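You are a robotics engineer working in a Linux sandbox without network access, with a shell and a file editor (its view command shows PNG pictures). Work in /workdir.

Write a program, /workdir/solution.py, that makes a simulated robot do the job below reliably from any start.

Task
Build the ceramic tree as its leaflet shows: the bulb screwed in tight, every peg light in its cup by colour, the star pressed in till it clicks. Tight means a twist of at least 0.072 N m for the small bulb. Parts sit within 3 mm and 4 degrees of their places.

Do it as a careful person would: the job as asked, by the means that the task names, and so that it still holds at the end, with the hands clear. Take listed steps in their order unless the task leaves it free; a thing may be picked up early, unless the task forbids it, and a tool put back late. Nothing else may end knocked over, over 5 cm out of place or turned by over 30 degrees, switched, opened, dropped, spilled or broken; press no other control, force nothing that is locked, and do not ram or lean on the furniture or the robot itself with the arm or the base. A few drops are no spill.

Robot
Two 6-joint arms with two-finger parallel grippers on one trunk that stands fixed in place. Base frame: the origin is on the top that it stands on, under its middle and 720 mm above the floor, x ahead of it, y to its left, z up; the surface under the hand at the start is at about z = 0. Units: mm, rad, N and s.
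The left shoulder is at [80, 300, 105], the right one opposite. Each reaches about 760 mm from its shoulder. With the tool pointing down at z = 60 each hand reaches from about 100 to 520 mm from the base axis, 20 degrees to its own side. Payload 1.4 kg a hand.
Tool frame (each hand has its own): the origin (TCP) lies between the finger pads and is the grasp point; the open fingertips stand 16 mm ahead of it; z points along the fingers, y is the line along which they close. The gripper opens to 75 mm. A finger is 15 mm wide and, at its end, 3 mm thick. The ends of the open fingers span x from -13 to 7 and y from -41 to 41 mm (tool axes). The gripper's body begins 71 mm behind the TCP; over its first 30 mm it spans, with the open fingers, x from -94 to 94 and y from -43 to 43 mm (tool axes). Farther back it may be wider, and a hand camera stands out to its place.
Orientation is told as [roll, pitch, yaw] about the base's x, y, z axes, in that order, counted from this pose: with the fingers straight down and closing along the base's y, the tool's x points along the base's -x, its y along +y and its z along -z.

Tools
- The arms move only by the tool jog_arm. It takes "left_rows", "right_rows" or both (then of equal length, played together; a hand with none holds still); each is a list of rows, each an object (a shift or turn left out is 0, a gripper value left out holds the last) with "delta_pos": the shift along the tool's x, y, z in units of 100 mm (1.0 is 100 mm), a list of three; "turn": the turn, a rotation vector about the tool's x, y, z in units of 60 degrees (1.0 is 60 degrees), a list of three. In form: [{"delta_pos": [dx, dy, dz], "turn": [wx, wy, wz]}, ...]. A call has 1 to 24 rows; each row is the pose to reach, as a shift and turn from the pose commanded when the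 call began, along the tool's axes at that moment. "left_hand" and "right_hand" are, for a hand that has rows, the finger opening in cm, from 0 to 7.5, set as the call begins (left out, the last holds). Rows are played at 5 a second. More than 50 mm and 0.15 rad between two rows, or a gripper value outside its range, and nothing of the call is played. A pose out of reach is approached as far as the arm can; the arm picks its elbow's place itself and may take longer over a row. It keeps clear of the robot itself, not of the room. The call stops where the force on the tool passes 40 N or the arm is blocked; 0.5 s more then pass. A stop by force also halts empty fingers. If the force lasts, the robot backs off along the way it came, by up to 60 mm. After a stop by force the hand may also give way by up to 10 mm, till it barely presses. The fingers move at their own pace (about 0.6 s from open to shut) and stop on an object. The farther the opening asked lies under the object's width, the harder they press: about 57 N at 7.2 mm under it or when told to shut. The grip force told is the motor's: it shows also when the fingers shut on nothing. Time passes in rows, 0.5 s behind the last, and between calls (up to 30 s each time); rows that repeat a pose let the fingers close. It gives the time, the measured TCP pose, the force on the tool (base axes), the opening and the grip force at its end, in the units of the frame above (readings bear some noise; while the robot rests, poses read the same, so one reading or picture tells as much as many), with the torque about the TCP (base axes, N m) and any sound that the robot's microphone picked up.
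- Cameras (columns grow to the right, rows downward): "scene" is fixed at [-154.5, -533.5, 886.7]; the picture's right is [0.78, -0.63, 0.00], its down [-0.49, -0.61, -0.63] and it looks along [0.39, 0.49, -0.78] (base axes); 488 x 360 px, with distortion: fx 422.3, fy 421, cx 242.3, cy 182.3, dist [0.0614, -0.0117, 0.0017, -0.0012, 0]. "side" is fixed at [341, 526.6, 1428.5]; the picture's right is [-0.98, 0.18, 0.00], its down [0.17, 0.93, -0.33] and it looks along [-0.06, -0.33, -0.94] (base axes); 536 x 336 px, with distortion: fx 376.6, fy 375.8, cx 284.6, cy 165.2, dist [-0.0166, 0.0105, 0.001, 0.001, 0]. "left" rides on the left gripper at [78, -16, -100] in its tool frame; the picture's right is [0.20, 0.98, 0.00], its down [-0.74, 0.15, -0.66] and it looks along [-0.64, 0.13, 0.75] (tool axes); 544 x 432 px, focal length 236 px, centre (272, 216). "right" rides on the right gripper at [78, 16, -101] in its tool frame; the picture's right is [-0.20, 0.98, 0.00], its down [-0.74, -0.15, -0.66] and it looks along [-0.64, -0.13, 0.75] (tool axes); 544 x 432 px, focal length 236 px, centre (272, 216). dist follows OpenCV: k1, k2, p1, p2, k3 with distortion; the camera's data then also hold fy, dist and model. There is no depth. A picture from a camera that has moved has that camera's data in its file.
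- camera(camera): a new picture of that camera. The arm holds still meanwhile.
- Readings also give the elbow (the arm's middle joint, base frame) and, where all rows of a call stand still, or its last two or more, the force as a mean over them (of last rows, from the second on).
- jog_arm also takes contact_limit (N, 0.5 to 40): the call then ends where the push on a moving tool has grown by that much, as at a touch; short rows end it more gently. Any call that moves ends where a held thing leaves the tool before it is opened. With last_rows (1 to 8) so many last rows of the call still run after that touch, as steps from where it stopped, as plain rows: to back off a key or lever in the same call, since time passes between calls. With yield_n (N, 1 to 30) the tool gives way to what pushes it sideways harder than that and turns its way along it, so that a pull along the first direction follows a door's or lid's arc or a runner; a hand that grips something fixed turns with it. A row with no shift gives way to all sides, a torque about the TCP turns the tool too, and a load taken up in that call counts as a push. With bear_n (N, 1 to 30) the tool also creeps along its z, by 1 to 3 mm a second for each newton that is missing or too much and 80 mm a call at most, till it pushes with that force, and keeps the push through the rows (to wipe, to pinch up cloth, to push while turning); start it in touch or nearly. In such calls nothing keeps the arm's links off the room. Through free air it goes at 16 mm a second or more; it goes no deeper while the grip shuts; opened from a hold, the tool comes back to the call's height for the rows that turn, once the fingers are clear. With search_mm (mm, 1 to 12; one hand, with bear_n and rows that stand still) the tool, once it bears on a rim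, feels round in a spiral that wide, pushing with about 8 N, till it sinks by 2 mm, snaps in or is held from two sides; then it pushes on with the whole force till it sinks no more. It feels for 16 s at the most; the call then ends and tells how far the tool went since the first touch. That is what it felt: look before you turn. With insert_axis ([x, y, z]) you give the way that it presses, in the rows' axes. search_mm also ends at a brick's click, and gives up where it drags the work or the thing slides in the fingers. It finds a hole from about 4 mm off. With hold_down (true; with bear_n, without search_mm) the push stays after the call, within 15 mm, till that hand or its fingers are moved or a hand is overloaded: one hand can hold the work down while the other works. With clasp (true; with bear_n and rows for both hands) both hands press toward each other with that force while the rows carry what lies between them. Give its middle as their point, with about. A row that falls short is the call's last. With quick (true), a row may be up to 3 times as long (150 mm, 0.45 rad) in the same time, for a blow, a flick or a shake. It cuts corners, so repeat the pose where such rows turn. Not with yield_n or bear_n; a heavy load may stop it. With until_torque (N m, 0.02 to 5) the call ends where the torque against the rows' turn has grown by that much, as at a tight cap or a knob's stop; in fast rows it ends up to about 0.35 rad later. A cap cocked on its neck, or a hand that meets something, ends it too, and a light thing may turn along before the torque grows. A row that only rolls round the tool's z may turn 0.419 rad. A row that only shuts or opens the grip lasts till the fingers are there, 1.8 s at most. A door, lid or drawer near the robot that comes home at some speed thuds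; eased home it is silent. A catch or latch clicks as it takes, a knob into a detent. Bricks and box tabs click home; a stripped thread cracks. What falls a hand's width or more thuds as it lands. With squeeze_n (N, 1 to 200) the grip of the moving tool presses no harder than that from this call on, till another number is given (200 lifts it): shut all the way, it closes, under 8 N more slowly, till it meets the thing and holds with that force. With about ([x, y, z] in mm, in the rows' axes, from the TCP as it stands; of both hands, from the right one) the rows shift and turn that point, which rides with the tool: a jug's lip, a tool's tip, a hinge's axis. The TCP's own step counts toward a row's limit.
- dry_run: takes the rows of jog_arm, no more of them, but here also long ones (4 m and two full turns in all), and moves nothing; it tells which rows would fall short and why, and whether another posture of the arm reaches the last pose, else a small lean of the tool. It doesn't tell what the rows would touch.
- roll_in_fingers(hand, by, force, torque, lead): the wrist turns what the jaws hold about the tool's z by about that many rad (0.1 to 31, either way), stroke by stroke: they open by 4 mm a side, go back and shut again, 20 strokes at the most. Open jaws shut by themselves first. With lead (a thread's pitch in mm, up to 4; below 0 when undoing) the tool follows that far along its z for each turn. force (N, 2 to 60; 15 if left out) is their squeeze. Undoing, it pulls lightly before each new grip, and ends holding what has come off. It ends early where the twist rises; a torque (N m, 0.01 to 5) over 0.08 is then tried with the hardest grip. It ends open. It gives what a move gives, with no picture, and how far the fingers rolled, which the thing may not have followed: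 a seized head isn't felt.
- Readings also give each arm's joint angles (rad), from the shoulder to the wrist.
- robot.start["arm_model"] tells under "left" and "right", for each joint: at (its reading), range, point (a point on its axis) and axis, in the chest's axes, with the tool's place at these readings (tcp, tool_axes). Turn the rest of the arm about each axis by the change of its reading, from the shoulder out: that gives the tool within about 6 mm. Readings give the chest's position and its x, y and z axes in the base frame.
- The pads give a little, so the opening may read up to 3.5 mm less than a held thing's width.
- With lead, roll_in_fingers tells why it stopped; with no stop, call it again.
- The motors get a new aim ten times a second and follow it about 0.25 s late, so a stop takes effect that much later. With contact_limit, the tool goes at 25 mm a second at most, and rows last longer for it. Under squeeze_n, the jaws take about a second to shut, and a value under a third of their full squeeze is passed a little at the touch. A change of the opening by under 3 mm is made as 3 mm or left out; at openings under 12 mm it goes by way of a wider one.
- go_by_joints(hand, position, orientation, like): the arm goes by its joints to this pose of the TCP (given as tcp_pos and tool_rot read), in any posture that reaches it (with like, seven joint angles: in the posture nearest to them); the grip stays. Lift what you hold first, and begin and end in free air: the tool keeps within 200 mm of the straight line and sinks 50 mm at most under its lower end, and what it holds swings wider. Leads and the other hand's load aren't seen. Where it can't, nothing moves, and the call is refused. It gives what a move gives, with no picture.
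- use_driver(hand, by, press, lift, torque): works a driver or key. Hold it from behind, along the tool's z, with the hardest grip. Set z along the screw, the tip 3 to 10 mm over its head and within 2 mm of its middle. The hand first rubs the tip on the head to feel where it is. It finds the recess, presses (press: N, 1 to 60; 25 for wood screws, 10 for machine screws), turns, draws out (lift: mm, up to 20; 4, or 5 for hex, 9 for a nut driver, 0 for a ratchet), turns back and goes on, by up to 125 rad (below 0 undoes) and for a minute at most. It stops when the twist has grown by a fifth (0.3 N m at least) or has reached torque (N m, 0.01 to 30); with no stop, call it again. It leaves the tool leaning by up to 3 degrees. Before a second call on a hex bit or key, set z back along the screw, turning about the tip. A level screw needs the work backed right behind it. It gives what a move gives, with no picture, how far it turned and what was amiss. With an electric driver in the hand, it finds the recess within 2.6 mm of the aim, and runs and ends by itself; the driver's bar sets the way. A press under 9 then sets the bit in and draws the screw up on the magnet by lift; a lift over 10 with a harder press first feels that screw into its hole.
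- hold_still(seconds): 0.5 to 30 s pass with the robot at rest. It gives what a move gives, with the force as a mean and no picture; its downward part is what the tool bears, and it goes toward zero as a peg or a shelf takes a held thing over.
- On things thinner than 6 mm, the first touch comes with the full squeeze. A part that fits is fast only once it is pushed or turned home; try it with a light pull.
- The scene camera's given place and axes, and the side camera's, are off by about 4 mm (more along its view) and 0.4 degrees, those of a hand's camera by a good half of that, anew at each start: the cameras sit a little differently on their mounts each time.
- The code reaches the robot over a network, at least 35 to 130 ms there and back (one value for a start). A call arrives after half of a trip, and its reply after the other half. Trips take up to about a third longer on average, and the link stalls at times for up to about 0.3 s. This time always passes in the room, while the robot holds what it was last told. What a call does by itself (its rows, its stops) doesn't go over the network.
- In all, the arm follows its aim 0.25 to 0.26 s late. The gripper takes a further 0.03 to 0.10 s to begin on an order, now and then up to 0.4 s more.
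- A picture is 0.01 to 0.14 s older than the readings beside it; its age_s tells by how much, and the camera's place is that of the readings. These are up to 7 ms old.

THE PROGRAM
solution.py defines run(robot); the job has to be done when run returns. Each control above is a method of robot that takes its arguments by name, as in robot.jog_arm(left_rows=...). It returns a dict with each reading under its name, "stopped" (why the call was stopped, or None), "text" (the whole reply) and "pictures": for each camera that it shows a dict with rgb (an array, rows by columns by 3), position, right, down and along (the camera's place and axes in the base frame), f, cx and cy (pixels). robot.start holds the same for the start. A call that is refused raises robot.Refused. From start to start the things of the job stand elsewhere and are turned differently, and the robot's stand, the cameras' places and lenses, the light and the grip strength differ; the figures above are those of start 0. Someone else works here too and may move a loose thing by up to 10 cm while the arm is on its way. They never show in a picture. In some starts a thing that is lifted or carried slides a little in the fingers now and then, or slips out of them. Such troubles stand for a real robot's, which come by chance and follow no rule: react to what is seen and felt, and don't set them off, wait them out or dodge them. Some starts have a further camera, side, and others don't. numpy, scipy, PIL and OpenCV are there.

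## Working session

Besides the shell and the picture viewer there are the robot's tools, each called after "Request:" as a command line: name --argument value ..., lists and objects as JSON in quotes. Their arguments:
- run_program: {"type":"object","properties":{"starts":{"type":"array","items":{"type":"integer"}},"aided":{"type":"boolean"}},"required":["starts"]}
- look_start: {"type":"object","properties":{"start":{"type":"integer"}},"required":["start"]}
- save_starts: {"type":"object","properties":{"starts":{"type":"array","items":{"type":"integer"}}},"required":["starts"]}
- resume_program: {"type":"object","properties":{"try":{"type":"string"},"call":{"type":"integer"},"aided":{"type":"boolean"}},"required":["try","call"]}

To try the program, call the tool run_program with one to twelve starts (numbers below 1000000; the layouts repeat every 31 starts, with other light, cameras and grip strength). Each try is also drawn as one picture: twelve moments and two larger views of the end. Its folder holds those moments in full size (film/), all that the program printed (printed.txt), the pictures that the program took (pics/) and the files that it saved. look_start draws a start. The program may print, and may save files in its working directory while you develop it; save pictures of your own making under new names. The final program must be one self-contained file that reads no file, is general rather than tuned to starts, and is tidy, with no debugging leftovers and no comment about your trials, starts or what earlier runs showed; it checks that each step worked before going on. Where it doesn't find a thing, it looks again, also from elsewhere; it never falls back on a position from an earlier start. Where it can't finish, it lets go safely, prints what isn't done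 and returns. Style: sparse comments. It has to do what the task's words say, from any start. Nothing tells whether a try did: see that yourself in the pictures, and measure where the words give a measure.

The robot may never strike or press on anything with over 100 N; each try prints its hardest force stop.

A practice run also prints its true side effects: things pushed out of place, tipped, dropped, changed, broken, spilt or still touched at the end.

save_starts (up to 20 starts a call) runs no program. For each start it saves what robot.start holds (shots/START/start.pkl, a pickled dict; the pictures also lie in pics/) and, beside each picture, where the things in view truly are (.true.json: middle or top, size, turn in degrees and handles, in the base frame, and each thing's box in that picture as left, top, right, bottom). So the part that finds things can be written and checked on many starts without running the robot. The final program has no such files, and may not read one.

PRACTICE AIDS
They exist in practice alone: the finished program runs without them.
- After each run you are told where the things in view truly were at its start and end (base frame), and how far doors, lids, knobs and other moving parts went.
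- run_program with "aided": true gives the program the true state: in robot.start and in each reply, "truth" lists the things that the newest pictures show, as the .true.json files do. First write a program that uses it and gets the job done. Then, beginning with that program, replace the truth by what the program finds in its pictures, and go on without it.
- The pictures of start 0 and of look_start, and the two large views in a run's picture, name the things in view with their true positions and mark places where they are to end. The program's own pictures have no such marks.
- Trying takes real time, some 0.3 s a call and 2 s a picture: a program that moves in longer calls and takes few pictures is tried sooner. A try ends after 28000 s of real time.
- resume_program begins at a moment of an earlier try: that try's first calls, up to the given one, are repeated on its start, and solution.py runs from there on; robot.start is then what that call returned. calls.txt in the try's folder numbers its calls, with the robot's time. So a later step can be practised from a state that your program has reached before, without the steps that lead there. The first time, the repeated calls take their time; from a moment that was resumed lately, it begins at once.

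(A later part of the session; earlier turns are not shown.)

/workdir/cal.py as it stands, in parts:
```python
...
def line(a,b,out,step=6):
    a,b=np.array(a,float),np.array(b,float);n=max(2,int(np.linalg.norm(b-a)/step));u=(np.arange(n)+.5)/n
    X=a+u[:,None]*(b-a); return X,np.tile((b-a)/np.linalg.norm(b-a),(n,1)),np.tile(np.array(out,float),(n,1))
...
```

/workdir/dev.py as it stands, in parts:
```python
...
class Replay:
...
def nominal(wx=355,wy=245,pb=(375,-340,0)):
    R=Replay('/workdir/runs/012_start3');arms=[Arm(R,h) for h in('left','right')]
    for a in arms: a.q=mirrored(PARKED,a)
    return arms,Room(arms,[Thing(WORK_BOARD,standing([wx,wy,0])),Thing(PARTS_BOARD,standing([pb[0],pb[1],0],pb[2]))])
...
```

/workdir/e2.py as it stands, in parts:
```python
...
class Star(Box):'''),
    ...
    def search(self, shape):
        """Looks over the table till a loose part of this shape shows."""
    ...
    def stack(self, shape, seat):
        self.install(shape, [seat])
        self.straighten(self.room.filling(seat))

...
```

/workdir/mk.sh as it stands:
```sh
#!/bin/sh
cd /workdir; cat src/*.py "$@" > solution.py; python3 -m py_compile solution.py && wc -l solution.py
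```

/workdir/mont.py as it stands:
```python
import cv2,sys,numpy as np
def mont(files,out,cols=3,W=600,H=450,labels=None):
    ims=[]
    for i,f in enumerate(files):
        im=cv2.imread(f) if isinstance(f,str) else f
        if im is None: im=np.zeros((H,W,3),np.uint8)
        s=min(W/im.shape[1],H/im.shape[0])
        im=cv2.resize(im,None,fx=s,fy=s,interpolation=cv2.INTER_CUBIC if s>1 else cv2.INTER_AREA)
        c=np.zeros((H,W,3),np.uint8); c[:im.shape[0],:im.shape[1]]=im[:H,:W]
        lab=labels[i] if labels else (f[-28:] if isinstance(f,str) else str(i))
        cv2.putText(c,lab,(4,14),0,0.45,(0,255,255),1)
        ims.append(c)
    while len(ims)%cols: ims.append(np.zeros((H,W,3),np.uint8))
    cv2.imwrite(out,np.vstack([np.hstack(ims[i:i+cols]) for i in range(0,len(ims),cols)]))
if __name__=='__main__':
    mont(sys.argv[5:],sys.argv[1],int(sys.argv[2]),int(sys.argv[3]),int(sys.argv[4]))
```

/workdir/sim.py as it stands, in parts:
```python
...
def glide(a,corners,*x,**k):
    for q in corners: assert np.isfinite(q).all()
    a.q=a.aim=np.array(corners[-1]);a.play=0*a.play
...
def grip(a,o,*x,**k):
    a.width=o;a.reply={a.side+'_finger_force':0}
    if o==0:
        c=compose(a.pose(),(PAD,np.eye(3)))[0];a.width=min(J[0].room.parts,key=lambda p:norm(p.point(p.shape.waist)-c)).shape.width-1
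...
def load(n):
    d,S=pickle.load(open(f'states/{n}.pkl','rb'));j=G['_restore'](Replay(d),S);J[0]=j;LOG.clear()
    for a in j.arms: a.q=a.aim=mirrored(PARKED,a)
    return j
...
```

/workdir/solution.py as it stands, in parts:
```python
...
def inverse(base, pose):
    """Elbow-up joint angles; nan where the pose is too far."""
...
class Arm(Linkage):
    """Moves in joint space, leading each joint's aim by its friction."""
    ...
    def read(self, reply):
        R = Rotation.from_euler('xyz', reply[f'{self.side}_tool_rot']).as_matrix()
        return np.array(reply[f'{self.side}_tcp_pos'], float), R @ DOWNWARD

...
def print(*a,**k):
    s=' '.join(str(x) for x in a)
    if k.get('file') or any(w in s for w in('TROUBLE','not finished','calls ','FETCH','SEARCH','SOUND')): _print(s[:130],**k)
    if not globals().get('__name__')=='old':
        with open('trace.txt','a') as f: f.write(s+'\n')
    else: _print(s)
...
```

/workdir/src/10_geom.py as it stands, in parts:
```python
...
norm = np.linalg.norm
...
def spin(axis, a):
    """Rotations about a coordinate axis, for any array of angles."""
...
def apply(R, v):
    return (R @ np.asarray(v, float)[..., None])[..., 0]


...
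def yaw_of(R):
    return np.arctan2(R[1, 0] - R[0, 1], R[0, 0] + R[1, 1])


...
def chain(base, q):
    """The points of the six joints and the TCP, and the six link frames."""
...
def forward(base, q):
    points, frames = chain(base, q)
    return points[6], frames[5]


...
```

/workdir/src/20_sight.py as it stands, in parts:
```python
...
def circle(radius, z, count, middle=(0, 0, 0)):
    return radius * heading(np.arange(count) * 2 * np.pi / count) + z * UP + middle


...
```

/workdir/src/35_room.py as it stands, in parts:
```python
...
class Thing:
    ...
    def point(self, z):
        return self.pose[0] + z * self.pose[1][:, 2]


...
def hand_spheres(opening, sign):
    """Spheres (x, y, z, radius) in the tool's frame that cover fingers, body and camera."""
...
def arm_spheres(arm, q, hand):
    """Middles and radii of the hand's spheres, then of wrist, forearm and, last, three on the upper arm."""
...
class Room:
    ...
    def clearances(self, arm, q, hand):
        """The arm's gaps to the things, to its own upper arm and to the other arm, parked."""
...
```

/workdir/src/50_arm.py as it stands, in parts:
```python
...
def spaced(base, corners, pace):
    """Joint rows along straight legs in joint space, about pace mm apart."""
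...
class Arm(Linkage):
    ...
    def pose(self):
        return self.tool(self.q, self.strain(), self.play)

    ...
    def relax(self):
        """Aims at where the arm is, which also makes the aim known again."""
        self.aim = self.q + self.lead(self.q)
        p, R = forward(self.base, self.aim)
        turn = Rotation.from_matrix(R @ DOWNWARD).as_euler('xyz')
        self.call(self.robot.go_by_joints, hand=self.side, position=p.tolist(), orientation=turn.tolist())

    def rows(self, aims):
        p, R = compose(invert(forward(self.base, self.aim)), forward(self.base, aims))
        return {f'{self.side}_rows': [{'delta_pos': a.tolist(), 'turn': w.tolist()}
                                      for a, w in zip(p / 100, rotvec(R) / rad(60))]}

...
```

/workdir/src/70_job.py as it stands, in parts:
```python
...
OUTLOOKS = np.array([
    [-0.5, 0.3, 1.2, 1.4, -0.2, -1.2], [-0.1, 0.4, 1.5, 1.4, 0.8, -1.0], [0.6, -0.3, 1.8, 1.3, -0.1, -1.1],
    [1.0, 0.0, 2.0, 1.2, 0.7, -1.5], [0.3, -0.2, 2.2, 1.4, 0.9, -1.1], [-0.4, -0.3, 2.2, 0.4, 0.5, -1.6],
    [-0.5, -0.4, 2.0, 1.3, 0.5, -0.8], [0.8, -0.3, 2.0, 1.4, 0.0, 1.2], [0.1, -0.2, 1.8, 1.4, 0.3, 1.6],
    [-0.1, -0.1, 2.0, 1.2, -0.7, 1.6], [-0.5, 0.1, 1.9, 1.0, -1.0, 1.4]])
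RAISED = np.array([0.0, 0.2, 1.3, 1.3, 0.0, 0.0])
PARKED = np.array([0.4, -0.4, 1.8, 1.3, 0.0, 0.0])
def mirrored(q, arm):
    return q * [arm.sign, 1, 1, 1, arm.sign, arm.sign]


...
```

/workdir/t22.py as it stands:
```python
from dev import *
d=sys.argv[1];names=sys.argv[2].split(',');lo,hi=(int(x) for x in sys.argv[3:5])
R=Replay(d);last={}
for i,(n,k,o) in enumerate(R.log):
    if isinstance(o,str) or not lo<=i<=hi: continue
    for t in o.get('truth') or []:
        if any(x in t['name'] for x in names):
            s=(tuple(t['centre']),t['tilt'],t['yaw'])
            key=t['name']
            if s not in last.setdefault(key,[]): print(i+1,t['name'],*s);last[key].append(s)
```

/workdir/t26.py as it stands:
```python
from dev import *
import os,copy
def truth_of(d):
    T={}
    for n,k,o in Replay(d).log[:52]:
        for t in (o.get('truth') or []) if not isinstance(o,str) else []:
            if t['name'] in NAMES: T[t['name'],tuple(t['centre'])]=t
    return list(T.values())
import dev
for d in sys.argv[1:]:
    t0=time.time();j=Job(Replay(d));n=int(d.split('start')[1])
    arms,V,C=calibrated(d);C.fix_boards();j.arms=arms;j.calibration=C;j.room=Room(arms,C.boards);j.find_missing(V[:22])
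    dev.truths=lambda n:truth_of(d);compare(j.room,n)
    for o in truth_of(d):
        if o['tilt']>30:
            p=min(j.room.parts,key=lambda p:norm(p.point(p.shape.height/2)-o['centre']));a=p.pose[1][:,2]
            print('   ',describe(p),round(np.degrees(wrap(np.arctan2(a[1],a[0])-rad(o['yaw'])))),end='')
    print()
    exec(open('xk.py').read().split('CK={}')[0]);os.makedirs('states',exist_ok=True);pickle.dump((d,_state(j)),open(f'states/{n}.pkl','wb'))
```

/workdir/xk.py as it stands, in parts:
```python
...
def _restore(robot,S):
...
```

```bash
cd /workdir && grep -n "smat" runs/018_start11/trace.txt | cut -c1-140; grep -A16 "TAKE.* smat" runs/018_start11/trace.txt | cut -c1-120 | head -50; python3 t22.py runs/018_start11 "small tree" 0 800 | head -30; python3 t26.py runs/018_start11; git status 2>/dev/null | head -3
```

```text
1:survey 52 18 lart(423,462,43 T0) medt(393,-206,41 T0) smat(419,21,33 T0) stas(417,-346,42 S) bulb(337,-346,37 S) redl(274,392,28 S) redl(2
210:#729 TAKE left smat(466,-65,33 T0) az 280 tilt -37.5
#729 TAKE left smat(466,-65,33 T0) az 280 tilt -37.5
   #740 held [-0.6 -0.1 -0.4|0.1 0.1 0.1] [ 97 251]
   width 21.3
#740 PUT left [297. 183. 136.] built
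   #743 held [0.0 0.1 -0.1|0.1 0.0 0.0] [102 246]
   #752 held [-0.0 -0.1 -0.1|-0.2 -0.1 0.1] [ 96 246]
   #759 above [1.1 -0.3 0.3|0.2 0.1 0.0]
   #772 down [-0.3 0.0 -1.3|-0.7 -0.4 -0.2] [-1.7, -0.9, -1.4]
   #775 check [0.2 -0.3 0.6|0.1 0.2 -0.1] 0.6249042145593869
#775 STRAIGHT [-0.2 0.3 -0.6|-0.1 -0.2 0.1]
#775 TAKE left oral(274,432,28 S) az 30 tilt -30.0
   #785 held [-0.6 -0.1 -0.5|0.2 -0.9 -0.1] [53 71]
   width 11.5
#785 PUT left [268. 200. 158.] built
   #788 held [0.5 -0.1 -0.3|0.0 0.7 0.0] [34 70]
   host [0.7 0.4 -0.3|-0.0 0.0 0.1] [ 77 219] -90.9
   #790 held [0.1 0.1 -0.4|0.5 0.3 -0.3] [44 73]
1 small tree tier (420.0, 27.0, 33.0) 0 -80.0
433 small tree tier (467.0, -60.0, 33.0) 0 -78.0
739 small tree tier (464.0, -56.0, 57.0) 1 -78.0
741 small tree tier (390.0, 100.0, 214.0) 2 -99.0
742 small tree tier (292.0, 189.0, 194.0) 1 -120.0
744 small tree tier (295.0, 188.0, 184.0) 0 -120.0
745 small tree tier (295.0, 188.0, 187.0) 1 -120.0
747 small tree tier (295.0, 187.0, 187.0) 1 -120.0
749 small tree tier (296.0, 187.0, 187.0) 1 -120.0
760 small tree tier (297.0, 186.0, 182.0) 0 -120.0
761 small tree tier (295.0, 187.0, 176.0) 1 -120.0
762 small tree tier (295.0, 187.0, 181.0) 0 -120.0
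763 small tree tier (296.0, 187.0, 178.0) 0 -120.0
764 small tree tier (296.0, 187.0, 180.0) 0 -120.0
766 small tree tier (296.0, 187.0, 169.0) 0 -120.0
768 small tree tier (296.0, 187.0, 171.0) 0 -120.0
771 small tree tier (297.0, 187.0, 169.0) 0 -120.0
772 small tree tier (297.0, 186.0, 169.0) 1 -120.0
773 small tree tier (297.0, 186.0, 169.0) 0 -120.0
start 11 found 18 of 18; frame [ -2.1   0.7 -15.2] worst 1.3
    yell(300,-182,16.5 T90 y-12) 89    redl(166,321,6.0 T90 y179) -90    oral(133,-367,6.4 T89 y34) 89
```

```bash
cd /workdir && sed -n '/TAKE.* stas/,$p' runs/018_start49/trace.txt | cut -c1-120; python3 t22.py runs/018_start49 "star,small tree" 885 1000; grep -n "dry_run" runs/003_start0/calls.txt | head -3; grep -n -i -A12 "dry" runs/003_start0/printed.txt | cut -c1-400 | head -30
```

```text
#896 TAKE right stas(423,-348,42 S) az 180 tilt -45.0
   #908 held [-0.5 -0.3 0.2|-0.9 -2.0 0.6] [ 76 133]
   width 11.8
#908 PUT right [302. 137. 190.] built
   #910 held [0.1 0.3 -0.2|0.0 -0.7 -0.6] [ 68 134]
   host [-1.0 -0.2 0.2|0.0 0.1 0.0] [75 90] -4.5
   #914 held [-0.0 0.2 -0.0|-0.8 -0.4 -0.9] [ 74 134]
   host [-0.7 -0.1 0.1|-0.0 0.0 0.0] [69 93] -4.5
   #915 above [0.1 0.1 -0.0|0.3 0.4 -0.6]
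#922 TROUBLE the star did not go in
#922 PUT right [302. 137. 190.] built
   #924 held [-0.0 -0.0 0.0|0.2 -0.8 0.3] [ 70 134]
   host [-0.6 0.1 -0.0|-0.0 0.0 0.1] [74 92] -4.5
   #927 held [-0.1 -0.1 0.0|0.0 -0.3 0.3] [ 64 135]
   host [-0.7 -0.2 -0.0|-0.1 -0.0 0.1] [60 95] -4.5
   #929 above [-0.1 -0.3 0.2|0.7 -0.1 0.2]
#937 TROUBLE the star did not go in
#937 PUT right [302. 137. 190.] built
   #939 held [0.0 -0.0 -0.1|0.2 -0.1 -0.1] [ 76 135]
   host [-0.6 0.0 -0.0|0.1 0.0 0.1] [76 93] -4.5
   #941 held [-0.0 -0.0 0.0|-0.4 0.9 0.1] [ 63 134]
   host [-0.4 0.1 0.0|0.0 -0.0 0.0] [69 94] -4.5
   #944 above [-0.1 -0.2 -0.2|-0.7 0.2 -0.3]
#952 TROUBLE the star did not go in
#952 PUT right [302. 137. 190.] built
   #954 held [-0.0 0.0 0.0|-0.2 0.8 -0.0] [ 75 136]
   host [-0.5 0.0 0.0|-0.0 0.0 0.1] [72 93] -4.5
   #959 held [-0.0 0.0 0.0|-0.4 0.7 -0.0] [ 70 134]
   host [-0.7 -0.4 0.1|-0.1 0.0 0.1] [64 94] -4.5
   #964 above [0.1 0.1 -0.1|-0.7 0.2 -0.2]
   #973 down [0.3 1.2 -2.0|0.3 -1.0 0.6] [1.2, 0.8, 0.5]
   host [-0.6 -0.5 -0.1|-0.0 0.0 0.0] [74 92] -4.5
   #976 check [-0.9 -0.4 -1.4|3.0 -0.9 -3.8] 0.853938185443669
#976 TAKE right stas(423,-348,42 S) az 180 tilt -45.0
   #985 held [0.4 -0.1 -1.1|-1.7 -1.1 -0.1] [ 67 135]
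   width 11.8
#985 PUT right [302. 137. 190.] built
   #990 held [0.7 -0.4 0.9|0.5 2.9 -0.7] [ 46 131]
   host [-1.0 -0.1 0.8|0.1 -0.1 0.0] [ 78 188] -89.4
   #992 held [-0.5 -0.4 -1.2|1.6 -2.5 0.5] [ 53 133]
   host [0.3 0.5 -0.2|-0.0 0.1 -0.3] [ 85 215] -89.6
   #999 above [-0.8 0.3 1.0|-2.1 0.7 0.9]
   bear 6 [300.8 130.8 235.4] [0.9, 1.4, 6.0]
   SOUND 1013 snap
   bear 9 [301.5 131.  234.2] [0.2, 2.7, 11.0]
   bear 0 [301.2 130.4 234.1] [-4.3, -5.1, -4.0]
   #1014 down [-0.9 -0.0 1.1|-0.7 -0.2 0.3] [-4.3, -5.1, -4.0]
   host [-1.1 -2.2 -0.5|0.1 -0.1 -0.4] [ 58 189] -90.0
   #1017 check [-0.2 0.5 -1.1|-3.2 1.9 -0.5] 0.8666666666666667
#1029 inspected []
calls 1030 pics 155 cpu 108
886 small tree tier (297.0, 137.0, 169.0) 0 -89.0
891 small tree tier (297.0, 138.0, 169.0) 0 -89.0
26:26 20.2 s dry_run
```

```bash
cd /workdir && python3 - <<'E'
from dev import *
for n,c,h in((11,553,'right'),(49,580,'right'),(47,386,'right'),(49,1010,'right')):
    R=Replay(f'runs/018_start{n}');a=Arm(R,h)
    for i in (c-28,c-20,c-2,c-1):
        o=R.log[i][2]
        if h+'_tcp_pos' in o: print(n,i+1,inverse(a.base,a.read(o)),o[h+'_tcp_pos'])
E
grep -A12 "TAKE.* medt" runs/018_start49/trace.txt | cut -c1-120; python3 - <<'E'
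import pickle
D=pickle.load(open('/workdir/runs/018_start48/rec.pkl','rb'))
print(D['log'][280][2]['text'][:700])
E
ls runs/003_start0; grep -n -B8 -A6 dry_run runs/003_start0/solution.py | cut -c1-200
```

```text
11 526 [1.168 0.691 0.737 1.028 0.161 0.262] [286.5, 191.9, 190.3]
11 534 [1.168 0.691 0.727 1.037 0.161 0.262] [286.1, 191.2, 192.4]
11 552 [1.168 0.703 0.778 1.006 0.162 0.265] [286.4, 192.4, 171.9]
11 553 [1.169 0.703 0.778 1.006 0.161 0.266] [286.0, 192.5, 171.6]
49 553 [ 1.031  0.706  0.675  1.29  -0.202 -0.318] [295.7, 132.2, 178.5]
49 561 [ 1.03   0.706  0.675  1.294 -0.206 -0.318] [295.1, 131.6, 178.3]
49 579 [ 1.031  0.711  0.735  1.247 -0.206 -0.327] [296.8, 134.4, 161.2]
49 580 [ 1.031  0.711  0.736  1.246 -0.206 -0.327] [296.7, 134.5, 161.1]
47 359 [-0.817 -0.396  2.477  0.871 -0.199 -0.794] [182.4, -427.5, 36.6]
47 385 [ 1.172  0.89   0.704  1.25  -0.054 -0.213] [254.6, 161.4, 82.8]
47 386 [ 1.172  0.89   0.703  1.25  -0.054 -0.213] [254.5, 161.5, 82.8]
49 983 [0.107 0.449 1.614 1.244 0.733 1.808] [418.2, -341.6, 54.9]
49 991 [ 0.951  0.454  0.9    1.059 -0.456 -0.444] [296.8, 128.8, 254.5]
49 1009 [ 0.949  0.453  0.923  1.051 -0.468 -0.465] [296.4, 128.7, 248.1]
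49 1010 [ 0.949  0.469  0.922  1.058 -0.471 -0.468] [296.8, 129.6, 240.5]
#526 TAKE right medt(422,-197,41 T0) az 320 tilt -30.0
   #537 held [0.3 0.1 -0.5|-0.2 -0.3 0.4] [159 293]
   width 35.0
#537 PUT right [301. 137.  90.] built
   #540 held [-0.0 0.1 -0.0|0.1 0.1 -0.0] [150 298]
   #549 held [0.0 0.1 -0.2|-0.1 -2.1 -0.3] [167 302]
   #554 held [0.0 -0.0 -0.0|-0.0 -0.0 -0.0] [165 305]
   #561 above [1.1 1.3 1.4|0.2 -0.6 0.0]
   #579 down [-0.5 -0.3 -0.4|1.1 -1.0 -0.4] [-3.8, -5.2, -5.1]
#580 TROUBLE the right arm cannot reach there
#580 TAKE right medt(302,138,121 T1) az 300 tilt -37.5
   #591 held [0.8 0.3 -0.8|0.2 -1.2 0.7] [ 88 289]
   width 35.7
#591 PUT right [301. 137.  90.] built
   #593 held [1.2 -0.2 -2.0|-0.1 -3.7 0.0] [112 290]
   #600 above [0.9 1.5 0.1|-1.6 0.5 0.1]
   #618 down [0.4 0.5 0.3|0.4 -0.4 -0.1] [-2.5, -5.1, -4.4]
   #621 check [0.3 -0.3 -0.2|-0.2 0.1 -0.1] 0.6555555555555556
#621 STRAIGHT [-0.3 0.3 0.2|0.2 -0.1 0.1]
#621 TAKE left blul(242,-160,26 T1) az 340 tilt -22.5
   #635 held [0.4 0.0 -0.3|-1.2 0.5 0.5] [50 62]
   width 11.8
#635 PUT left [272. 187. 105.] built
time: 559.1
left_tcp_pos: [128.7, 260.3, 64.4]
left_tool_rot: [0.23, 0.039, -0.101]
left_wrist_force: [-0.1, -2.1, 2.6]
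left_wrist_torque: [-0.04, 0.12, -0.06]
left_width: 24.7
left_finger_force: 0.1
left_joint angles: [0.623, -0.456, 0.0, 2.443, 1.302, 1.751, 0.531]
left_elbow: [-17.9, 356.0, 342.0]
left hand out of reach, approached as far as the arm can: row 4 (row 4: the arm would meet the robot's body; short by 14.0 mm and 0.07 rad)
right_tcp_pos: [252.8, -382.2, 213.5]
right_tool_rot: [0.0, -0.44, -0.405]
right_wrist_force: [0.3, 1.0, -0.5]
right_wrist_torque: [0.01, -0.03, -0.03]
right_width: 33.8
right_finger_force: 0.0
right_joint angles: [-0.403, -0.403, 0.0, 1.799, 1.306, 1.571, 0
calls.txt
film
film.png
pics
printed.txt
solution.py
25-    r=move('left',[530,0,170],[0,-0.7,-0.2]); robot.camera(camera='left')
26-    r=move('left',[530,-60,170],[0,-0.7,-0.2]); robot.camera(camera='left')
27-    r=move('left',[330,87,150],[0,0,-0.7]); robot.camera(camera='left')
28-    r=move('left',[310,70,100],[0,0,-0.7]); robot.camera(camera='left')
29-    r=move('left',[310,300,150],[0,0,0]); robot.camera(camera='left')
30-    r=move('left',[270,335,65],[0,0,0]); robot.camera(camera='left')
31-    r=move('right',[400,-410,100],[0,0,0]); robot.camera(camera='right')
32-    r=move('right',[400,-410,80],[0,0,0.5]); robot.camera(camera='right')
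33:    r=robot.dry_run(left_rows=[dict(delta_pos=[0,0,-3])]); print(r)
34-    r=robot.hold_still(seconds=1); print(r['text'])
```

```bash
cd /workdir && grep -n -i "short\|reach" runs/003_start0/printed.txt | cut -c1-900 | head -5; python3 - <<'E'
import re
from dev import *
for n in (9,11,47,48):
    R=Replay(f'runs/018_start{n}');seen=set()
    for i,(m,k,o) in enumerate(R.log):
        if not isinstance(o,str) and 'would meet' in o.get('text',''):
            h='left' if 'left_rows' in k else 'right';a=Arm(R,h);q=inverse(a.base,a.read(o));key=tuple(q.round(1))
            if key in seen: continue
            seen.add(key);P,F=chain(0,q);S=spin(2,-q[0])
            print(n,i+1,q,'tcp',(S@P[6]).round(),'wrist',(S@P[4]).round(),re.findall(r'short by [^)]*',o['text'])[:1],o[h+'_width'])
E
```

```text
12:left hand out of reach, approached as far as the arm can: row 2 (row 2: joint 4 at its end (1 is at the shoulder); short by 9.0 mm and 0.0 rad)
24:dict_keys(['stopped', 'text', 'time', 'left_tcp_pos', 'left_tool_rot', 'left_wrist_force', 'left_wrist_torque', 'left_width', 'left_finger_force', 'left_joint angles', 'left_elbow', 'left hand out of reach, approached as far as the arm can', 'right_tcp_pos', 'right_tool_rot', 'right_wrist_force', 'right_wrist_torque', 'right_width', 'right_finger_force', 'right_joint angles', 'right_elbow', "left joints allow a turn about the tool's z of", 'chest position', 'chest axes', 'truth', 'pictures'])
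38:{'stopped': None, 'text': 'left hand would fall short: row 1 (row 1: joint 4 at its end (1 is at the shoulder); short by 175.0 mm and 0.0 rad; no clear posture reaches the last pose from here)', 'left hand would fall short': 'row 1 (row 1: joint 4 at its end (1 is at the shoulder); short by 175.0 mm and 0.0 rad; no clear posture reaches the last pose from here)', 'truth': [{'name': 'large tree tier', 'centre': [409.0, 387.0, 43.0], 'size': [194.0, 194.0, 66.0], 'yaw': -96.0, 'tilt': 0, 'foot_top_z': [10.0, 76.0]}, {'name': 'red peg light', 'centre': [240.0, 503.0, 6.0], 'size': [13.0, 12.0, 33.0], 'yaw': 170.0, 'tilt': 90, 'foot_top_z': [-3.0, 15.0]}, {'name': 'yellow peg light', 'centre': [321.0, -270.0, 27.0], 'size': [13.0, 12.0, 33.0], 'yaw': -5.0, 'tilt': 0, 'foot_top_z': [10.0, 43.0]}, {'name': 'red peg light', 'centre': [270.0, 295.0, 29.0], 'size': [13.0, 12.0, 33.0], 'yaw': -
9 461 [ 0.664 -0.746  2.705  0.809  0.367  0.72 ] tcp [147. -33. -79.] wrist [117.  -0.  88.] ['short by 4.0 mm and 0.0 rad'] 24.5
11 897 [-1.474 -0.477  2.589  1.158 -0.33   1.345] tcp [102.  94. -55.] wrist [130.   0.  86.] ['short by 4.0 mm and 0.0 rad'] 24.5
11 906 [-0.893 -0.707  2.669  1.046  0.089  1.945] tcp [146.  26. -76.] wrist [108.  -0.  90.] ['short by 4.0 mm and 0.017 rad'] 24.5
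11 912 [-0.885 -0.715  2.645  1.081  0.09   1.958] tcp [146.  26. -70.] wrist [107.   0.  96.] ['short by 7.0 mm and 0.0 rad'] 24.5
11 924 [-1.301 -0.409  2.549  1.097 -0.223  1.316] tcp [121.  78. -64.] wrist [147.   0.  87.] ['short by 4.0 mm and 0.0 rad'] 45.5
11 989 [-0.893 -0.731  2.651  1.083  0.081  1.932] tcp [144.  28. -69.] wrist [105.  -0.  96.] ['short by 4.0 mm and 0.0 rad'] 24.5
11 995 [-1.162 -0.443  2.562  1.068 -0.099  1.462] tcp [132.  60. -73.] wrist [144.   0.  88.] ['short by 5.0 mm and 0.0 rad'] 44.4
11 1000 [-0.904 -0.721  2.647  1.084  0.082  1.945] tcp [144.  27. -69.] wrist [106.   0.  96.] ['short by 4.0 mm and 0.0 rad'] 24.5
11 1007 [-1.004 -0.44   2.582  1.03   0.031  1.625] tcp [141.  39. -85.] wrist [144.   0.  83.] ['short by 6.0 mm and 0.0 rad'] 44.4
47 667 [-0.28  -0.335  2.481  1.202  0.153 -0.413] tcp [ 84. -43. -56.] wrist [156.   0.  94.] ['short by 6.0 mm and 0.017 rad'] 45.1
47 671 [-0.282 -0.368  2.4    1.31   0.153 -0.422] tcp [ 85. -43. -32.] wrist [156.   0. 118.] ['short by 29.0 mm and 0.035 rad'] 45.1
48 281 [-0.622 -0.455  2.444  1.302 -0.18  -0.53 ] tcp [ 79.   8. -41.] wrist [141.   0. 119.] ['short by 14.0 mm and 0.07 rad'] 24.7
48 323 [-0.619 -0.45   2.446  1.299 -0.181 -0.544] tcp [ 79.   8. -42.] wrist [142.   0. 118.] ['short by 15.0 mm and 0.052 rad'] 24.7
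```

```bash
cd /workdir && cat > xp.py <<'E'


def run(robot):
    import pickle, time
    rng=np.random.default_rng(int(abs(robot.start['left_tcp_pos'][2]*10)));out=[];t0=time.time()
    arms=[Arm(robot,h) for h in('left','right')]
    for a in arms: a.relax();a.glide([mirrored(RAISED,a)]);a.glide([mirrored(PARKED,a)])
    for a,width in((arms[0],25),(arms[1],45)):
        a.grip(width);a.relax();n=0
        while n<350:
            q=rng.uniform([-1.9,-.95,2.1,.1,-1.1,-2],[1.5,.2,3.03,1.5,1.1,2]);P,F=chain(0,q)
            w=(spin(2,-q[0])@P[4])[0]
            if not(80<w<200 and -105<P[6][2]<40 and np.hypot(*P[6][:2])<190): continue
            s=np.r_[q[0],0.1,1.8,1.0,q[4:]];q,s=mirrored(q,a),mirrored(s,a)
            path=np.vstack([np.linspace(a.aim,s,6)[1:],s+(q-s)*np.r_[.15,.3,np.linspace(.4,1,16)][:,None]])
            try: r=robot.dry_run(**a.rows(path))['text']
            except robot.Refused as e: r='REFUSED '+str(e)
            out.append((a.side,width,path,r));n+=1
        a.grip(75)
    pickle.dump(out,open('probe.pkl','wb'));print(len(out),time.time()-t0)
    for o in out[:4]: print(o[3][:300])
E
./mk.sh xp.py
```

```text
1751 solution.py
```

Request:
run_program --starts '[3,9]'

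```text
start 3: the program ran to its end; ended at 71 s after 712 calls; force stops 0; side effects: none; picture: runs/019_start3/film.png
truly, at the start (base frame, mm): large tree tier middle [462.0, 399.0, 43.0], turned 36.0 degrees; red peg light middle [228.0, 506.0, 6.0], turned 28.0 degrees; yellow peg light middle [272.0, -246.0, 29.0], turned -89.0 degrees; red peg light middle [270.0, 295.0, 29.0], turned -90.0 degrees; yellow peg light middle [304.0, -388.0, 27.0], turned -65.0 degrees; red peg light middle [192.0, 166.0, 17.0], turned 159.0 degrees; yellow peg light middle [241.0, -475.0, 27.0], turned -106.0 degrees; medium tree tier middle [399.0, -239.0, 41.0], turned -105.0 degrees; blue peg light middle [270.0, 375.0, 29.0], turned -90.0 degrees; blue peg light middle [270.0, 255.0, 29.0], turned -90.0 degrees; blue peg light middle [273.0, -326.0, 29.0], turned -89.0 degrees; small tree tier middle [439.0, -1.0, 40.0], turned 98.0 degrees; orange peg light middle [270.0, 335.0, 29.0], turned -90.0 degrees; orange peg light middle [273.0, -286.0, 29.0], turned -89.0 degrees; orange peg light middle [304.0, -420.0, 27.0], turned -171.0 degrees; small bulb middle [383.0, -364.0, 21.0], turned -13.0 degrees
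truly, at the end (base frame, mm): large tree tier middle [462.0, 399.0, 43.0], turned 36.0 degrees; red peg light middle [228.0, 506.0, 6.0], turned 28.0 degrees; yellow peg light middle [272.0, -246.0, 29.0], turned -89.0 degrees; red peg light middle [270.0, 295.0, 29.0], turned -90.0 degrees; yellow peg light middle [304.0, -388.0, 27.0], turned -65.0 degrees; red peg light middle [192.0, 166.0, 17.0], turned 159.0 degrees; yellow peg light middle [241.0, -475.0, 27.0], turned -106.0 degrees; medium tree tier middle [399.0, -239.0, 41.0], turned -105.0 degrees; blue peg light middle [270.0, 375.0, 29.0], turned -90.0 degrees; blue peg light middle [270.0, 255.0, 29.0], turned -90.0 degrees; blue peg light middle [273.0, -326.0, 29.0], turned -89.0 degrees; small tree tier middle [439.0, -1.0, 40.0], turned 98.0 degrees; orange peg light middle [270.0, 335.0, 29.0], turned -90.0 degrees; orange peg light middle [273.0, -286.0, 29.0], turned -89.0 degrees; orange peg light middle [304.0, -420.0, 27.0], turned -171.0 degrees; small bulb middle [383.0, -364.0, 21.0], turned -13.0 degrees
700 207.35446953773499
left hand would fall short: row 22, 23 (row 22: the arm would meet the robot's body; short by 5.0 mm and 0.017 rad; no clear posture reaches the last pose from here)
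left hand would fall short: row 17, 18, 19, 20, 21, 22, 23 (row 17: the arm would meet the robot's body; short by 5.0 mm and 0.017 rad; no clear posture reaches the last pose from here)
every row is in reach
left hand would fall short: row 18, 19, 20, 21, 22, 23 (row 18: the arm would meet the robot's body; short by 6.0 mm and 0.017 rad; no clear posture reaches the last pose from here)

start 9: the program ran to its end; ended at 101 s after 712 calls; force stops 0; side effects: none; picture: runs/019_start9/film.png
truly, at the start (base frame, mm): large tree tier middle [458.0, 349.0, 43.0], turned 87.0 degrees; red peg light middle [270.0, 415.0, 29.0], turned -90.0 degrees; yellow peg light middle [204.0, -240.0, 6.0], turned 79.0 degrees; red peg light middle [270.0, 295.0, 29.0], turned -90.0 degrees; yellow peg light middle [275.0, -375.0, 29.0], turned -90.0 degrees; red peg light middle [188.0, 140.0, 17.0], turned -147.0 degrees; yellow peg light middle [298.0, -550.0, 6.0], turned -11.0 degrees; medium tree tier middle [410.0, -270.0, 41.0], turned -78.0 degrees; blue peg light middle [270.0, 375.0, 29.0], turned -90.0 degrees; blue peg light middle [300.0, -199.0, 27.0], turned -145.0 degrees; blue peg light middle [159.0, 194.0, 6.0], turned 15.0 degrees; blue peg light middle [275.0, -335.0, 29.0], turned -90.0 degrees; small tree tier middle [438.0, 104.0, 43.0], turned -142.0 degrees; orange peg light middle [270.0, 335.0, 29.0], turned -90.0 degrees; orange peg light middle [304.0, -296.0, 27.0], turned -66.0 degrees; orange peg light middle [315.0, -410.0, 27.0], turned -149.0 degrees
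truly, at the end (base frame, mm): large tree tier middle [458.0, 349.0, 43.0], turned 87.0 degrees; red peg light middle [270.0, 415.0, 29.0], turned -90.0 degrees; yellow peg light middle [204.0, -240.0, 6.0], turned 79.0 degrees; red peg light middle [270.0, 295.0, 29.0], turned -90.0 degrees; yellow peg light middle [275.0, -375.0, 29.0], turned -90.0 degrees; yellow peg light middle [298.0, -550.0, 6.0], turned -11.0 degrees; medium tree tier middle [410.0, -270.0, 41.0], turned -78.0 degrees; blue peg light middle [270.0, 375.0, 29.0], turned -90.0 degrees; blue peg light middle [300.0, -199.0, 27.0], turned -145.0 degrees; blue peg light middle [275.0, -335.0, 29.0], turned -90.0 degrees; small tree tier middle [438.0, 104.0, 43.0], turned -142.0 degrees; orange peg light middle [270.0, 335.0, 29.0], turned -90.0 degrees; orange peg light middle [304.0, -296.0, 27.0], turned -66.0 degrees; orange peg light middle [315.0, -410.0, 27.0], turned -149.0 degrees; small bulb middle [406.0, -475.0, 21.0], turned 19.0 degrees; yellow star middle [435.0, -410.0, 43.0], turned -90.0 degrees
700 239.31271481513977
left hand would fall short: row 20, 21, 22, 23 (row 20: the arm would meet the robot's body; short by 10.0 mm and 0.017 rad; no clear posture reaches the last pose from here)
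left hand would fall short: row 21, 22, 23 (row 21: the arm would meet the robot's body; short by 5.0 mm and 0.0 rad; no clear posture reaches the last pose from here)
left hand would fall short: row 22, 23 (row 22: the arm would meet the robot's body; short by 5.0 mm and 0.0 rad; no clear posture reaches the last pose from here; it does with the tool turned by [-0.175, 0.192, -0.087] rad about the base axes)
every row is in reach
```

```bash
cd /workdir && cat > t32.py <<'E'
from dev import *
import re,collections
B=[];why=collections.Counter()
for n in(3,9):
    for side,w,path,r in pickle.load(open(f'runs/019_start{n}/probe.pkl','rb')):
        m=re.search(r'\(row (\d+): ([^;]*); short by ([\d.]+) mm',r)
        why[m[2] if m else r[:30]]+=1
        sg=1 if side=='left' else -1;path=path*[sg,1,1,1,sg,sg]
        if not m: B.append((path[-1],w,0,sg));continue
        k=int(m[1])-1
        if 'meet' not in m[2] or k<8: continue
        d=norm(forward(0,path[k])[0]-forward(0,path[k-1])[0]);u=np.clip(float(m[3])/d,0,1)
        B.append((path[k]+(path[k-1]-path[k])*u,w,1,sg))
print(why);Q=np.array([b[0] for b in B]);hit=np.array([b[2] for b in B])>0;W=np.array([b[1] for b in B]);print(len(Q),hit.sum())
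pickle.dump((Q,W,hit),open('selfc.pkl','wb'))
arms,room=nominal();a=arms[0]
C=np.array([room.clearances(a,q,hand_spheres(w,1)) for q,w in zip(Q,W)])
names={k:(type(t.shape).__name__,t.pose[0].round()) for k,t in enumerate(room.fixed)}
for k in(11,12,len(room.fixed)):
    print(k,names.get(k,'own'),np.percentile(C[hit,k],[0,5,25,50,75,95,100]).round(0))
m=C[:,[11,12,len(room.fixed)]].min(1);print('min at hit',np.percentile(m[hit],[0,5,25,50,75,95,100]).round(0),'free',np.percentile(m[~hit],[0,5,25,50]).round(0))
im=np.full((900,1500,3),255,'u1')
P,F=chain(0,Q);S=spin(2,-Q[:,0]);wr=apply(S,P[4]);tcp=apply(S,P[6])
for i in range(len(Q)):
    c=(0,0,255) if hit[i] else (0,160,0)
    cv2.circle(im,(int(wr[i,0]*3),int(800-wr[i,2]*3)),2,c,-1)
    if hit[i]: cv2.circle(im,(int(800+C[i,12]*8),int(700-C[i,len(room.fixed)]*8)),2,c,-1)
cv2.line(im,(800,0),(800,900),0);cv2.line(im,(700,700),(1500,700),0)
cv2.imwrite('v/a.png',im)
E
python3 t32.py
```

```text
Counter({"the arm would meet the robot's body": 948, 'every row is in reach': 413, 'joint 6 at its end (1 is at the shoulder)': 25, 'joint 4 at its end (1 is at the shoulder)': 10, 'joint 4, 6 at its end (1 is at the shoulder)': 4})
1199 786
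11 ('Box', array([ 60., 300.,   0.])) [-26.  -0.  18.  37.  40.  40.  40.]
12 ('Round', array([ 60., 300.,   0.])) [-27. -18.  -7.   1.  12.  40.  40.]
18 own [-15.  -6.   8.  34.  40.  40.  40.]
min at hit [-27. -18.  -9.  -3.   5.  21.  40.] free [-28. -13.   2.  16.]
```

View /workdir/v/a.png

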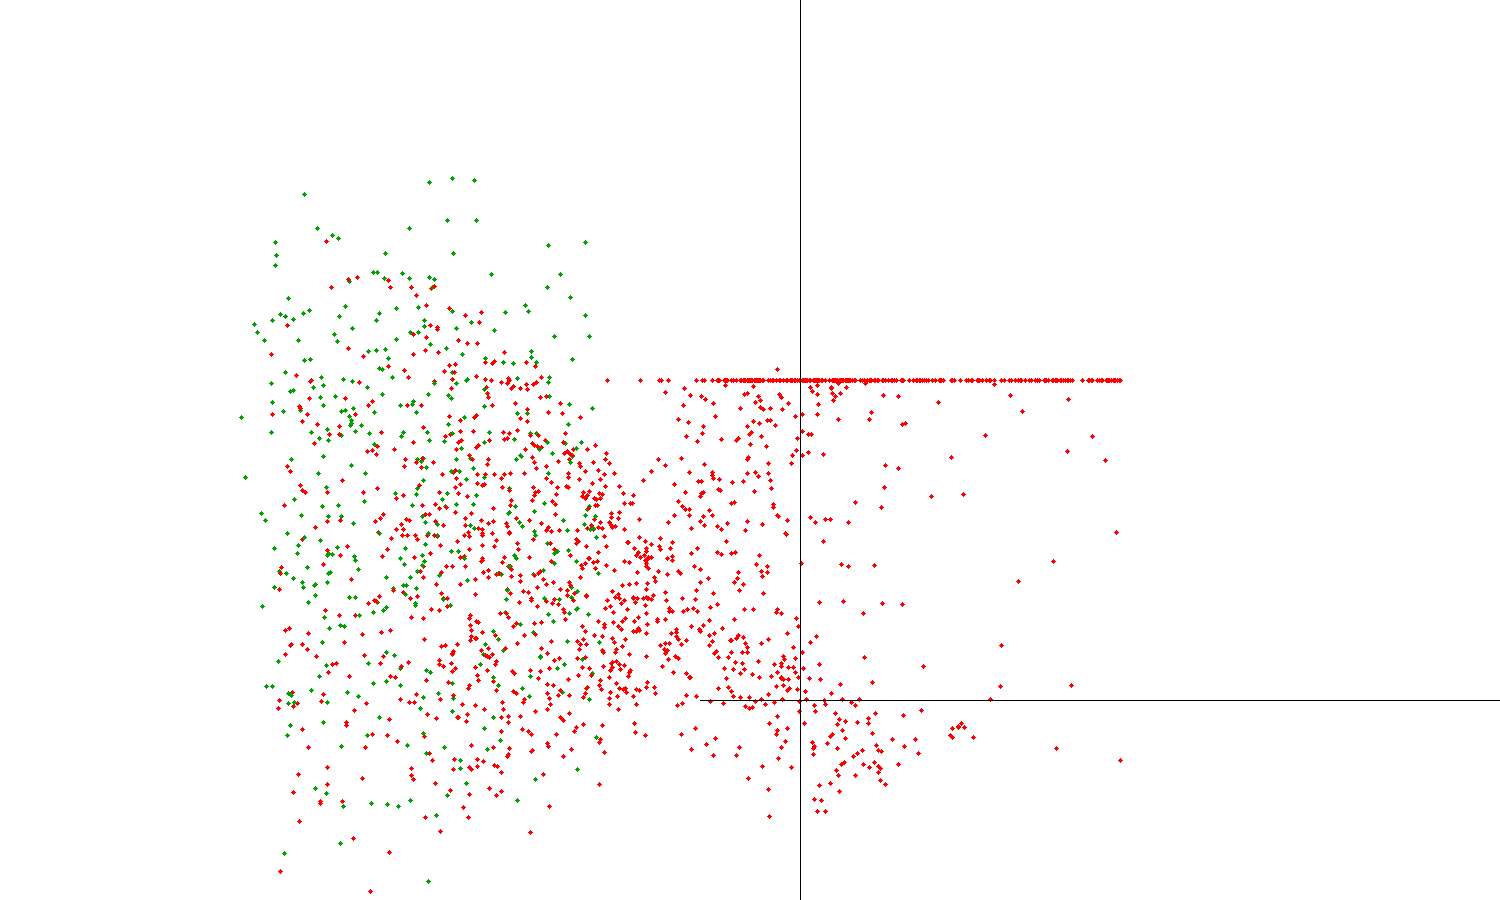

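```bash
cd /workdir && cat > t33.py <<'E'
from dev import *
from scipy.optimize import least_squares
Q,W,hit=pickle.load(open('selfc.pkl','rb'))
P,F=chain(0,Q);S=spin(2,-Q[:,0])
def seg(p,a,b):
    d=b-a;u=np.clip(((p-a)*d).sum(-1)/(d*d).sum(-1),0,1);return norm(p-a-u[...,None]*d,axis=-1)
H0=np.array([[-10,0,0,25],[-30,0,-45,40],[-80,0,-80,45],[0,0,-85,45],[85,-16,-110,30],[-44,0,-135,45]],float)
def pts(x):
    H=x[:H0.size].reshape(-1,4);w=x[H0.size:H0.size+4]
    m=P[6][:,None]+H[:,:3]@np.swapaxes(F[5],1,2)
    m=np.concatenate([m,(P[4]+F[3]@w[:3])[:,None]],1)
    return m,np.r_[H[:,3],w[3]]
def dists(x):
    m,r=pts(x);b=x[H0.size+4:];ms=m@np.swapaxes(S,1,2)
    col=seg(ms,np.array([0,0,b[0]]),np.array([0,0,b[1]]))-b[2]
    sh=seg(ms,b[3:6],b[6:9])-b[9]
    mu=(m-P[1][:,None])@F[1]
    up=seg(mu,b[10:13],b[13:16])-b[16]
    foot=seg(m,np.array([b[17],-b[18],b[19]]),np.array([b[17],b[18],b[19]]))-b[20]
    return np.stack([col,sh,up,foot],-1)-r[:,None]
x0=np.r_[H0.ravel(),0,0,0,50, -80,-20,40, 20,-30,0,20,30,0,40, 0,0,40,0,0,230,35, 0,70,-95,25]
def res(x):
    d=dists(x).reshape(len(Q),-1).min(1)
    return np.r_[np.where(hit,d,np.minimum(d,0)),(x-x0)*0.05]
best=None;rng=np.random.default_rng(0)
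for k in range(6):
    r=least_squares(res,x0+rng.normal(0,8*(k>0),len(x0)),loss='soft_l1',f_scale=3,max_nfev=80)
    if best is None or r.cost<best.cost: best=r
    print(round(r.cost),end=' ')
x=best.x;D=dists(x);d=D.reshape(len(Q),-1).min(1)
print('\nhit',np.percentile(d[hit],[0,1,5,25,50,75,95,99,100]).round(1),'free',np.percentile(d[~hit],[0,1,5]).round(1))
print(x[:H0.size+4].reshape(-1,4).round(0));b=x[H0.size+4:].round(0);print(b[:3],b[3:10],b[10:17],b[17:])
print(np.bincount(D.reshape(len(Q),-1).argmin(1)[hit],minlength=28).reshape(-1,4))
for i in np.argsort(-d*hit)[:8]: print(Q[i],round(d[i]))
E
python3 t33.py
```

```text
4622 4612 5513 4492 4609 4548 
hit [-23.2 -11.   -6.4  -1.9   0.    2.1   7.5  11.8 135.2] free [-14.4  -6.1  -1.1]
[[  -8.   -1.    5.   32.]
 [ -27.   -0.  -52.   54.]
 [ -64.   -2.  -72.   54.]
 [  -6.   34.  -72.   24.]
 [  83.  -18. -111.   25.]
 [ -20.   -4. -104.   35.]
 [ -16.    4.    2.   53.]]
[-77. -20.  37.] [16. -7. -3. 22. -1.  1. 38.] [  4.   4.  34. -51.   3. 218.  36.] [  6.  81. -66.  25.]
[[  5   0   0  96]
 [  1  48   0  73]
 [  2  53   0  59]
 [  1  34   0   5]
 [  9 130 223  36]
 [  0   5   0   0]
 [  0   5   0   1]]
[-1.529 -0.039  2.036  1.125 -0.431 -1.952] 135
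[-1.697  0.056  2.167  1.238 -0.799  0.818] 97
[-0.05   0.025  2.617  1.     0.461 -0.803] 15
[-1.335 -0.447  2.568  0.877  0.239 -0.611] 14
[ 1.495 -0.026  2.315  1.231 -0.278  0.379] 13
[ 0.328 -0.16   2.638  1.005 -0.711  1.842] 13
[-0.482 -0.786  2.5    1.163 -0.028  0.83 ] 12
[ 0.224 -0.141  2.532  1.151  0.185  1.184] 12
```

```bash
cd /workdir && cat > t34.py <<'E'
from dev import *
from scipy.optimize import least_squares
Q,W,hit=pickle.load(open('selfc.pkl','rb'));ok=Q[:,0]>-1.45;Q,W,hit=Q[ok],W[ok],hit[ok]
P,F=chain(0,Q)
H0=np.array([[-8,0,5,32],[-27,0,-52,54],[-64,0,-72,54],[83,-18,-111,25],[-44,0,-166,55]],float)
def dists(x):
    H=H0.copy();H[:,[0,2,3]]=x[:15].reshape(5,3);b=x[15:]
    m=P[6][:,None]+H[:,:3]@np.swapaxes(F[5],1,2)
    foot=np.array([[b[0],y*b[1],b[2]] for y in(-1,-.5,0,.5,1)])
    up=P[1][:,None]+np.array([[b[5]*u,0,b[6]*u] for u in (0,1,2,3)])@np.swapaxes(F[1],1,2)
    O=np.concatenate([np.broadcast_to(foot,(len(Q),5,3)),up],1);r=np.r_[[b[3]]*5,[b[4]]*4]
    return norm(m[:,:,None]-O[:,None],axis=-1)-H[:,3:]-r
x0=np.r_[H0[:,[0,2,3]].ravel(),6,81,-66,28,38,-8,45]
def res(x):
    d=dists(x).reshape(len(Q),-1).min(1)
    return np.r_[np.where(hit,d,np.minimum(d,0)),(x-x0)*0.1]
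x=least_squares(res,x0,loss='soft_l1',f_scale=5).x.round();d=dists(x).reshape(len(Q),-1).min(1)
print('hit',np.percentile(d[hit],[0,1,5,25,50,75,95,99,100]).round(1),'free',np.percentile(d[~hit],[0,1,5]).round(1));print(x[:15].reshape(5,3),x[15:])
Q=np.array([[0.664,-0.746,2.705,0.809,0.367,0.72],[-1.474,-0.477,2.589,1.158,-0.33,1.345],[-0.893,-0.707,2.669,1.046,0.089,1.945],[-1.301,-0.409,2.549,1.097,-0.223,1.316],[-1.162,-0.443,2.562,1.068,-0.099,1.462],[-1.004,-0.44,2.582,1.03,0.031,1.625],[-0.28,-0.335,2.481,1.202,0.153,-0.413],[-0.282,-0.368,2.4,1.31,0.153,-0.422],[-0.622,-0.455,2.444,1.302,-0.18,-0.53]]);Q[0]*=[-1,1,1,1,-1,-1]
P,F=chain(0,Q);print(dists(x).reshape(len(Q),-1).min(1))
E
python3 t34.py
```

```text
hit [-22.  -12.7  -7.9  -2.9  -0.    2.6   7.3  10.1  13.9] free [-15.9  -8.8  -2.1]
[[  -8.    3.   35.]
 [ -26.  -59.   59.]
 [ -63.  -70.   56.]
 [  85. -109.   27.]
 [ -47. -149.   40.]] [  6.  79. -68.  25.  38.  -5.  39.]
[-4.853 -7.701  0.451  7.011  9.139  9.571  4.512  6.933 -5.175]
```

```bash
cd /workdir && python3 - <<'E'
from dev import *
G=globals();exec(open('xk.py').read().split('CK={}')[0],G)
ims=[]
for n in (11,36,48):
    R=Replay(f'runs/018_start{n}');ims.append(R.start['pictures']['scene']['rgb'][...,::-1])
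    cams=[l for l in R.log[:52] if l[0]=='camera']
    for k in (3,14): ims.append(cv2.resize(cv2.imdecode(list(cams[k][2]['pictures'].values())[0]['rgb'],1)[...,::-1],(488,360)))
cv2.imwrite('v/a.png',np.vstack([np.hstack(ims[i:i+3]) for i in(0,3,6)]))
for f in sorted(glob.glob('states/*.pkl')):
    d,S=pickle.load(open(f,'rb'));j=_restore(Replay(d),S);w,p=j.room.boards
    P=np.array([t.point(10) for t in j.room.parts])-w.pose[0]
    print(f[7:-4],w.pose[0][:2].round(),round(np.degrees(yaw_of(w.pose[1])),1),(p.pose[0]-w.pose[0])[:2].round(),'parts rel',P[:,:2].min(0).round(),P[:,:2].max(0).round())
arms,room=nominal();a=arms[0];qs=spaced(a.base,[RAISED,*OUTLOOKS,PARKED],20);m,r=arm_spheres(a,qs,hand_spheres(75,1));k=np.unravel_index((m[...,1]+r).argmax(),m.shape[:2]);print(m[k],r[k[1]],qs[k[0]])
E
```

```text
11 [358. 341.] -0.9 [  -0. -617.] parts rel [-231. -748.] [ 65. 171.]
26 [294. 243.] -0.3 [  17. -586.] parts rel [-125. -747.] [ 89. 200.]
3 [365. 243.] -0.5 [  14. -575.] parts rel [-164. -721.] [109. 257.]
31 [351. 247.] 0.0 [  20. -586.] parts rel [-139. -726.] [110. 253.]
32 [343. 244.] 0.1 [  21. -586.] parts rel [-125. -677.] [104. 238.]
33 [360. 295.] -0.0 [  20. -586.] parts rel [-152. -718.] [152. 170.]
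36 [357. 245.] 0.1 [  16. -584.] parts rel [-147. -717.] [110. 253.]
37 [346. 249.] 0.9 [  29. -585.] parts rel [-117. -727.] [101. 258.]
39 [357. 253.] 1.2 [  32. -585.] parts rel [-142. -761.] [196. 170.]
41 [360. 345.] -0.1 [  16. -605.] parts rel [-167. -747.] [ 75. 175.]
43 [359. 242.] -0.7 [  13. -586.] parts rel [-197. -676.] [105. 179.]
46 [343. 244.] -0.4 [  16. -586.] parts rel [-169. -749.] [105. 171.]
47 [303. 251.] 0.9 [  25. -578.] parts rel [-174. -685.] [112. 234.]
48 [311. 289.] -1.1 [  -5. -600.] parts rel [-178. -749.] [137. 243.]
49 [361. 295.] -0.3 [   8. -568.] parts rel [-146. -736.] [100. 181.]
9 [350. 249.] 0.3 [  23. -586.] parts rel [-194. -804.] [103. 169.]
[202.613 521.795 246.602] 55.0 [ 1.   0.   2.   1.2  0.7 -1.5]
```

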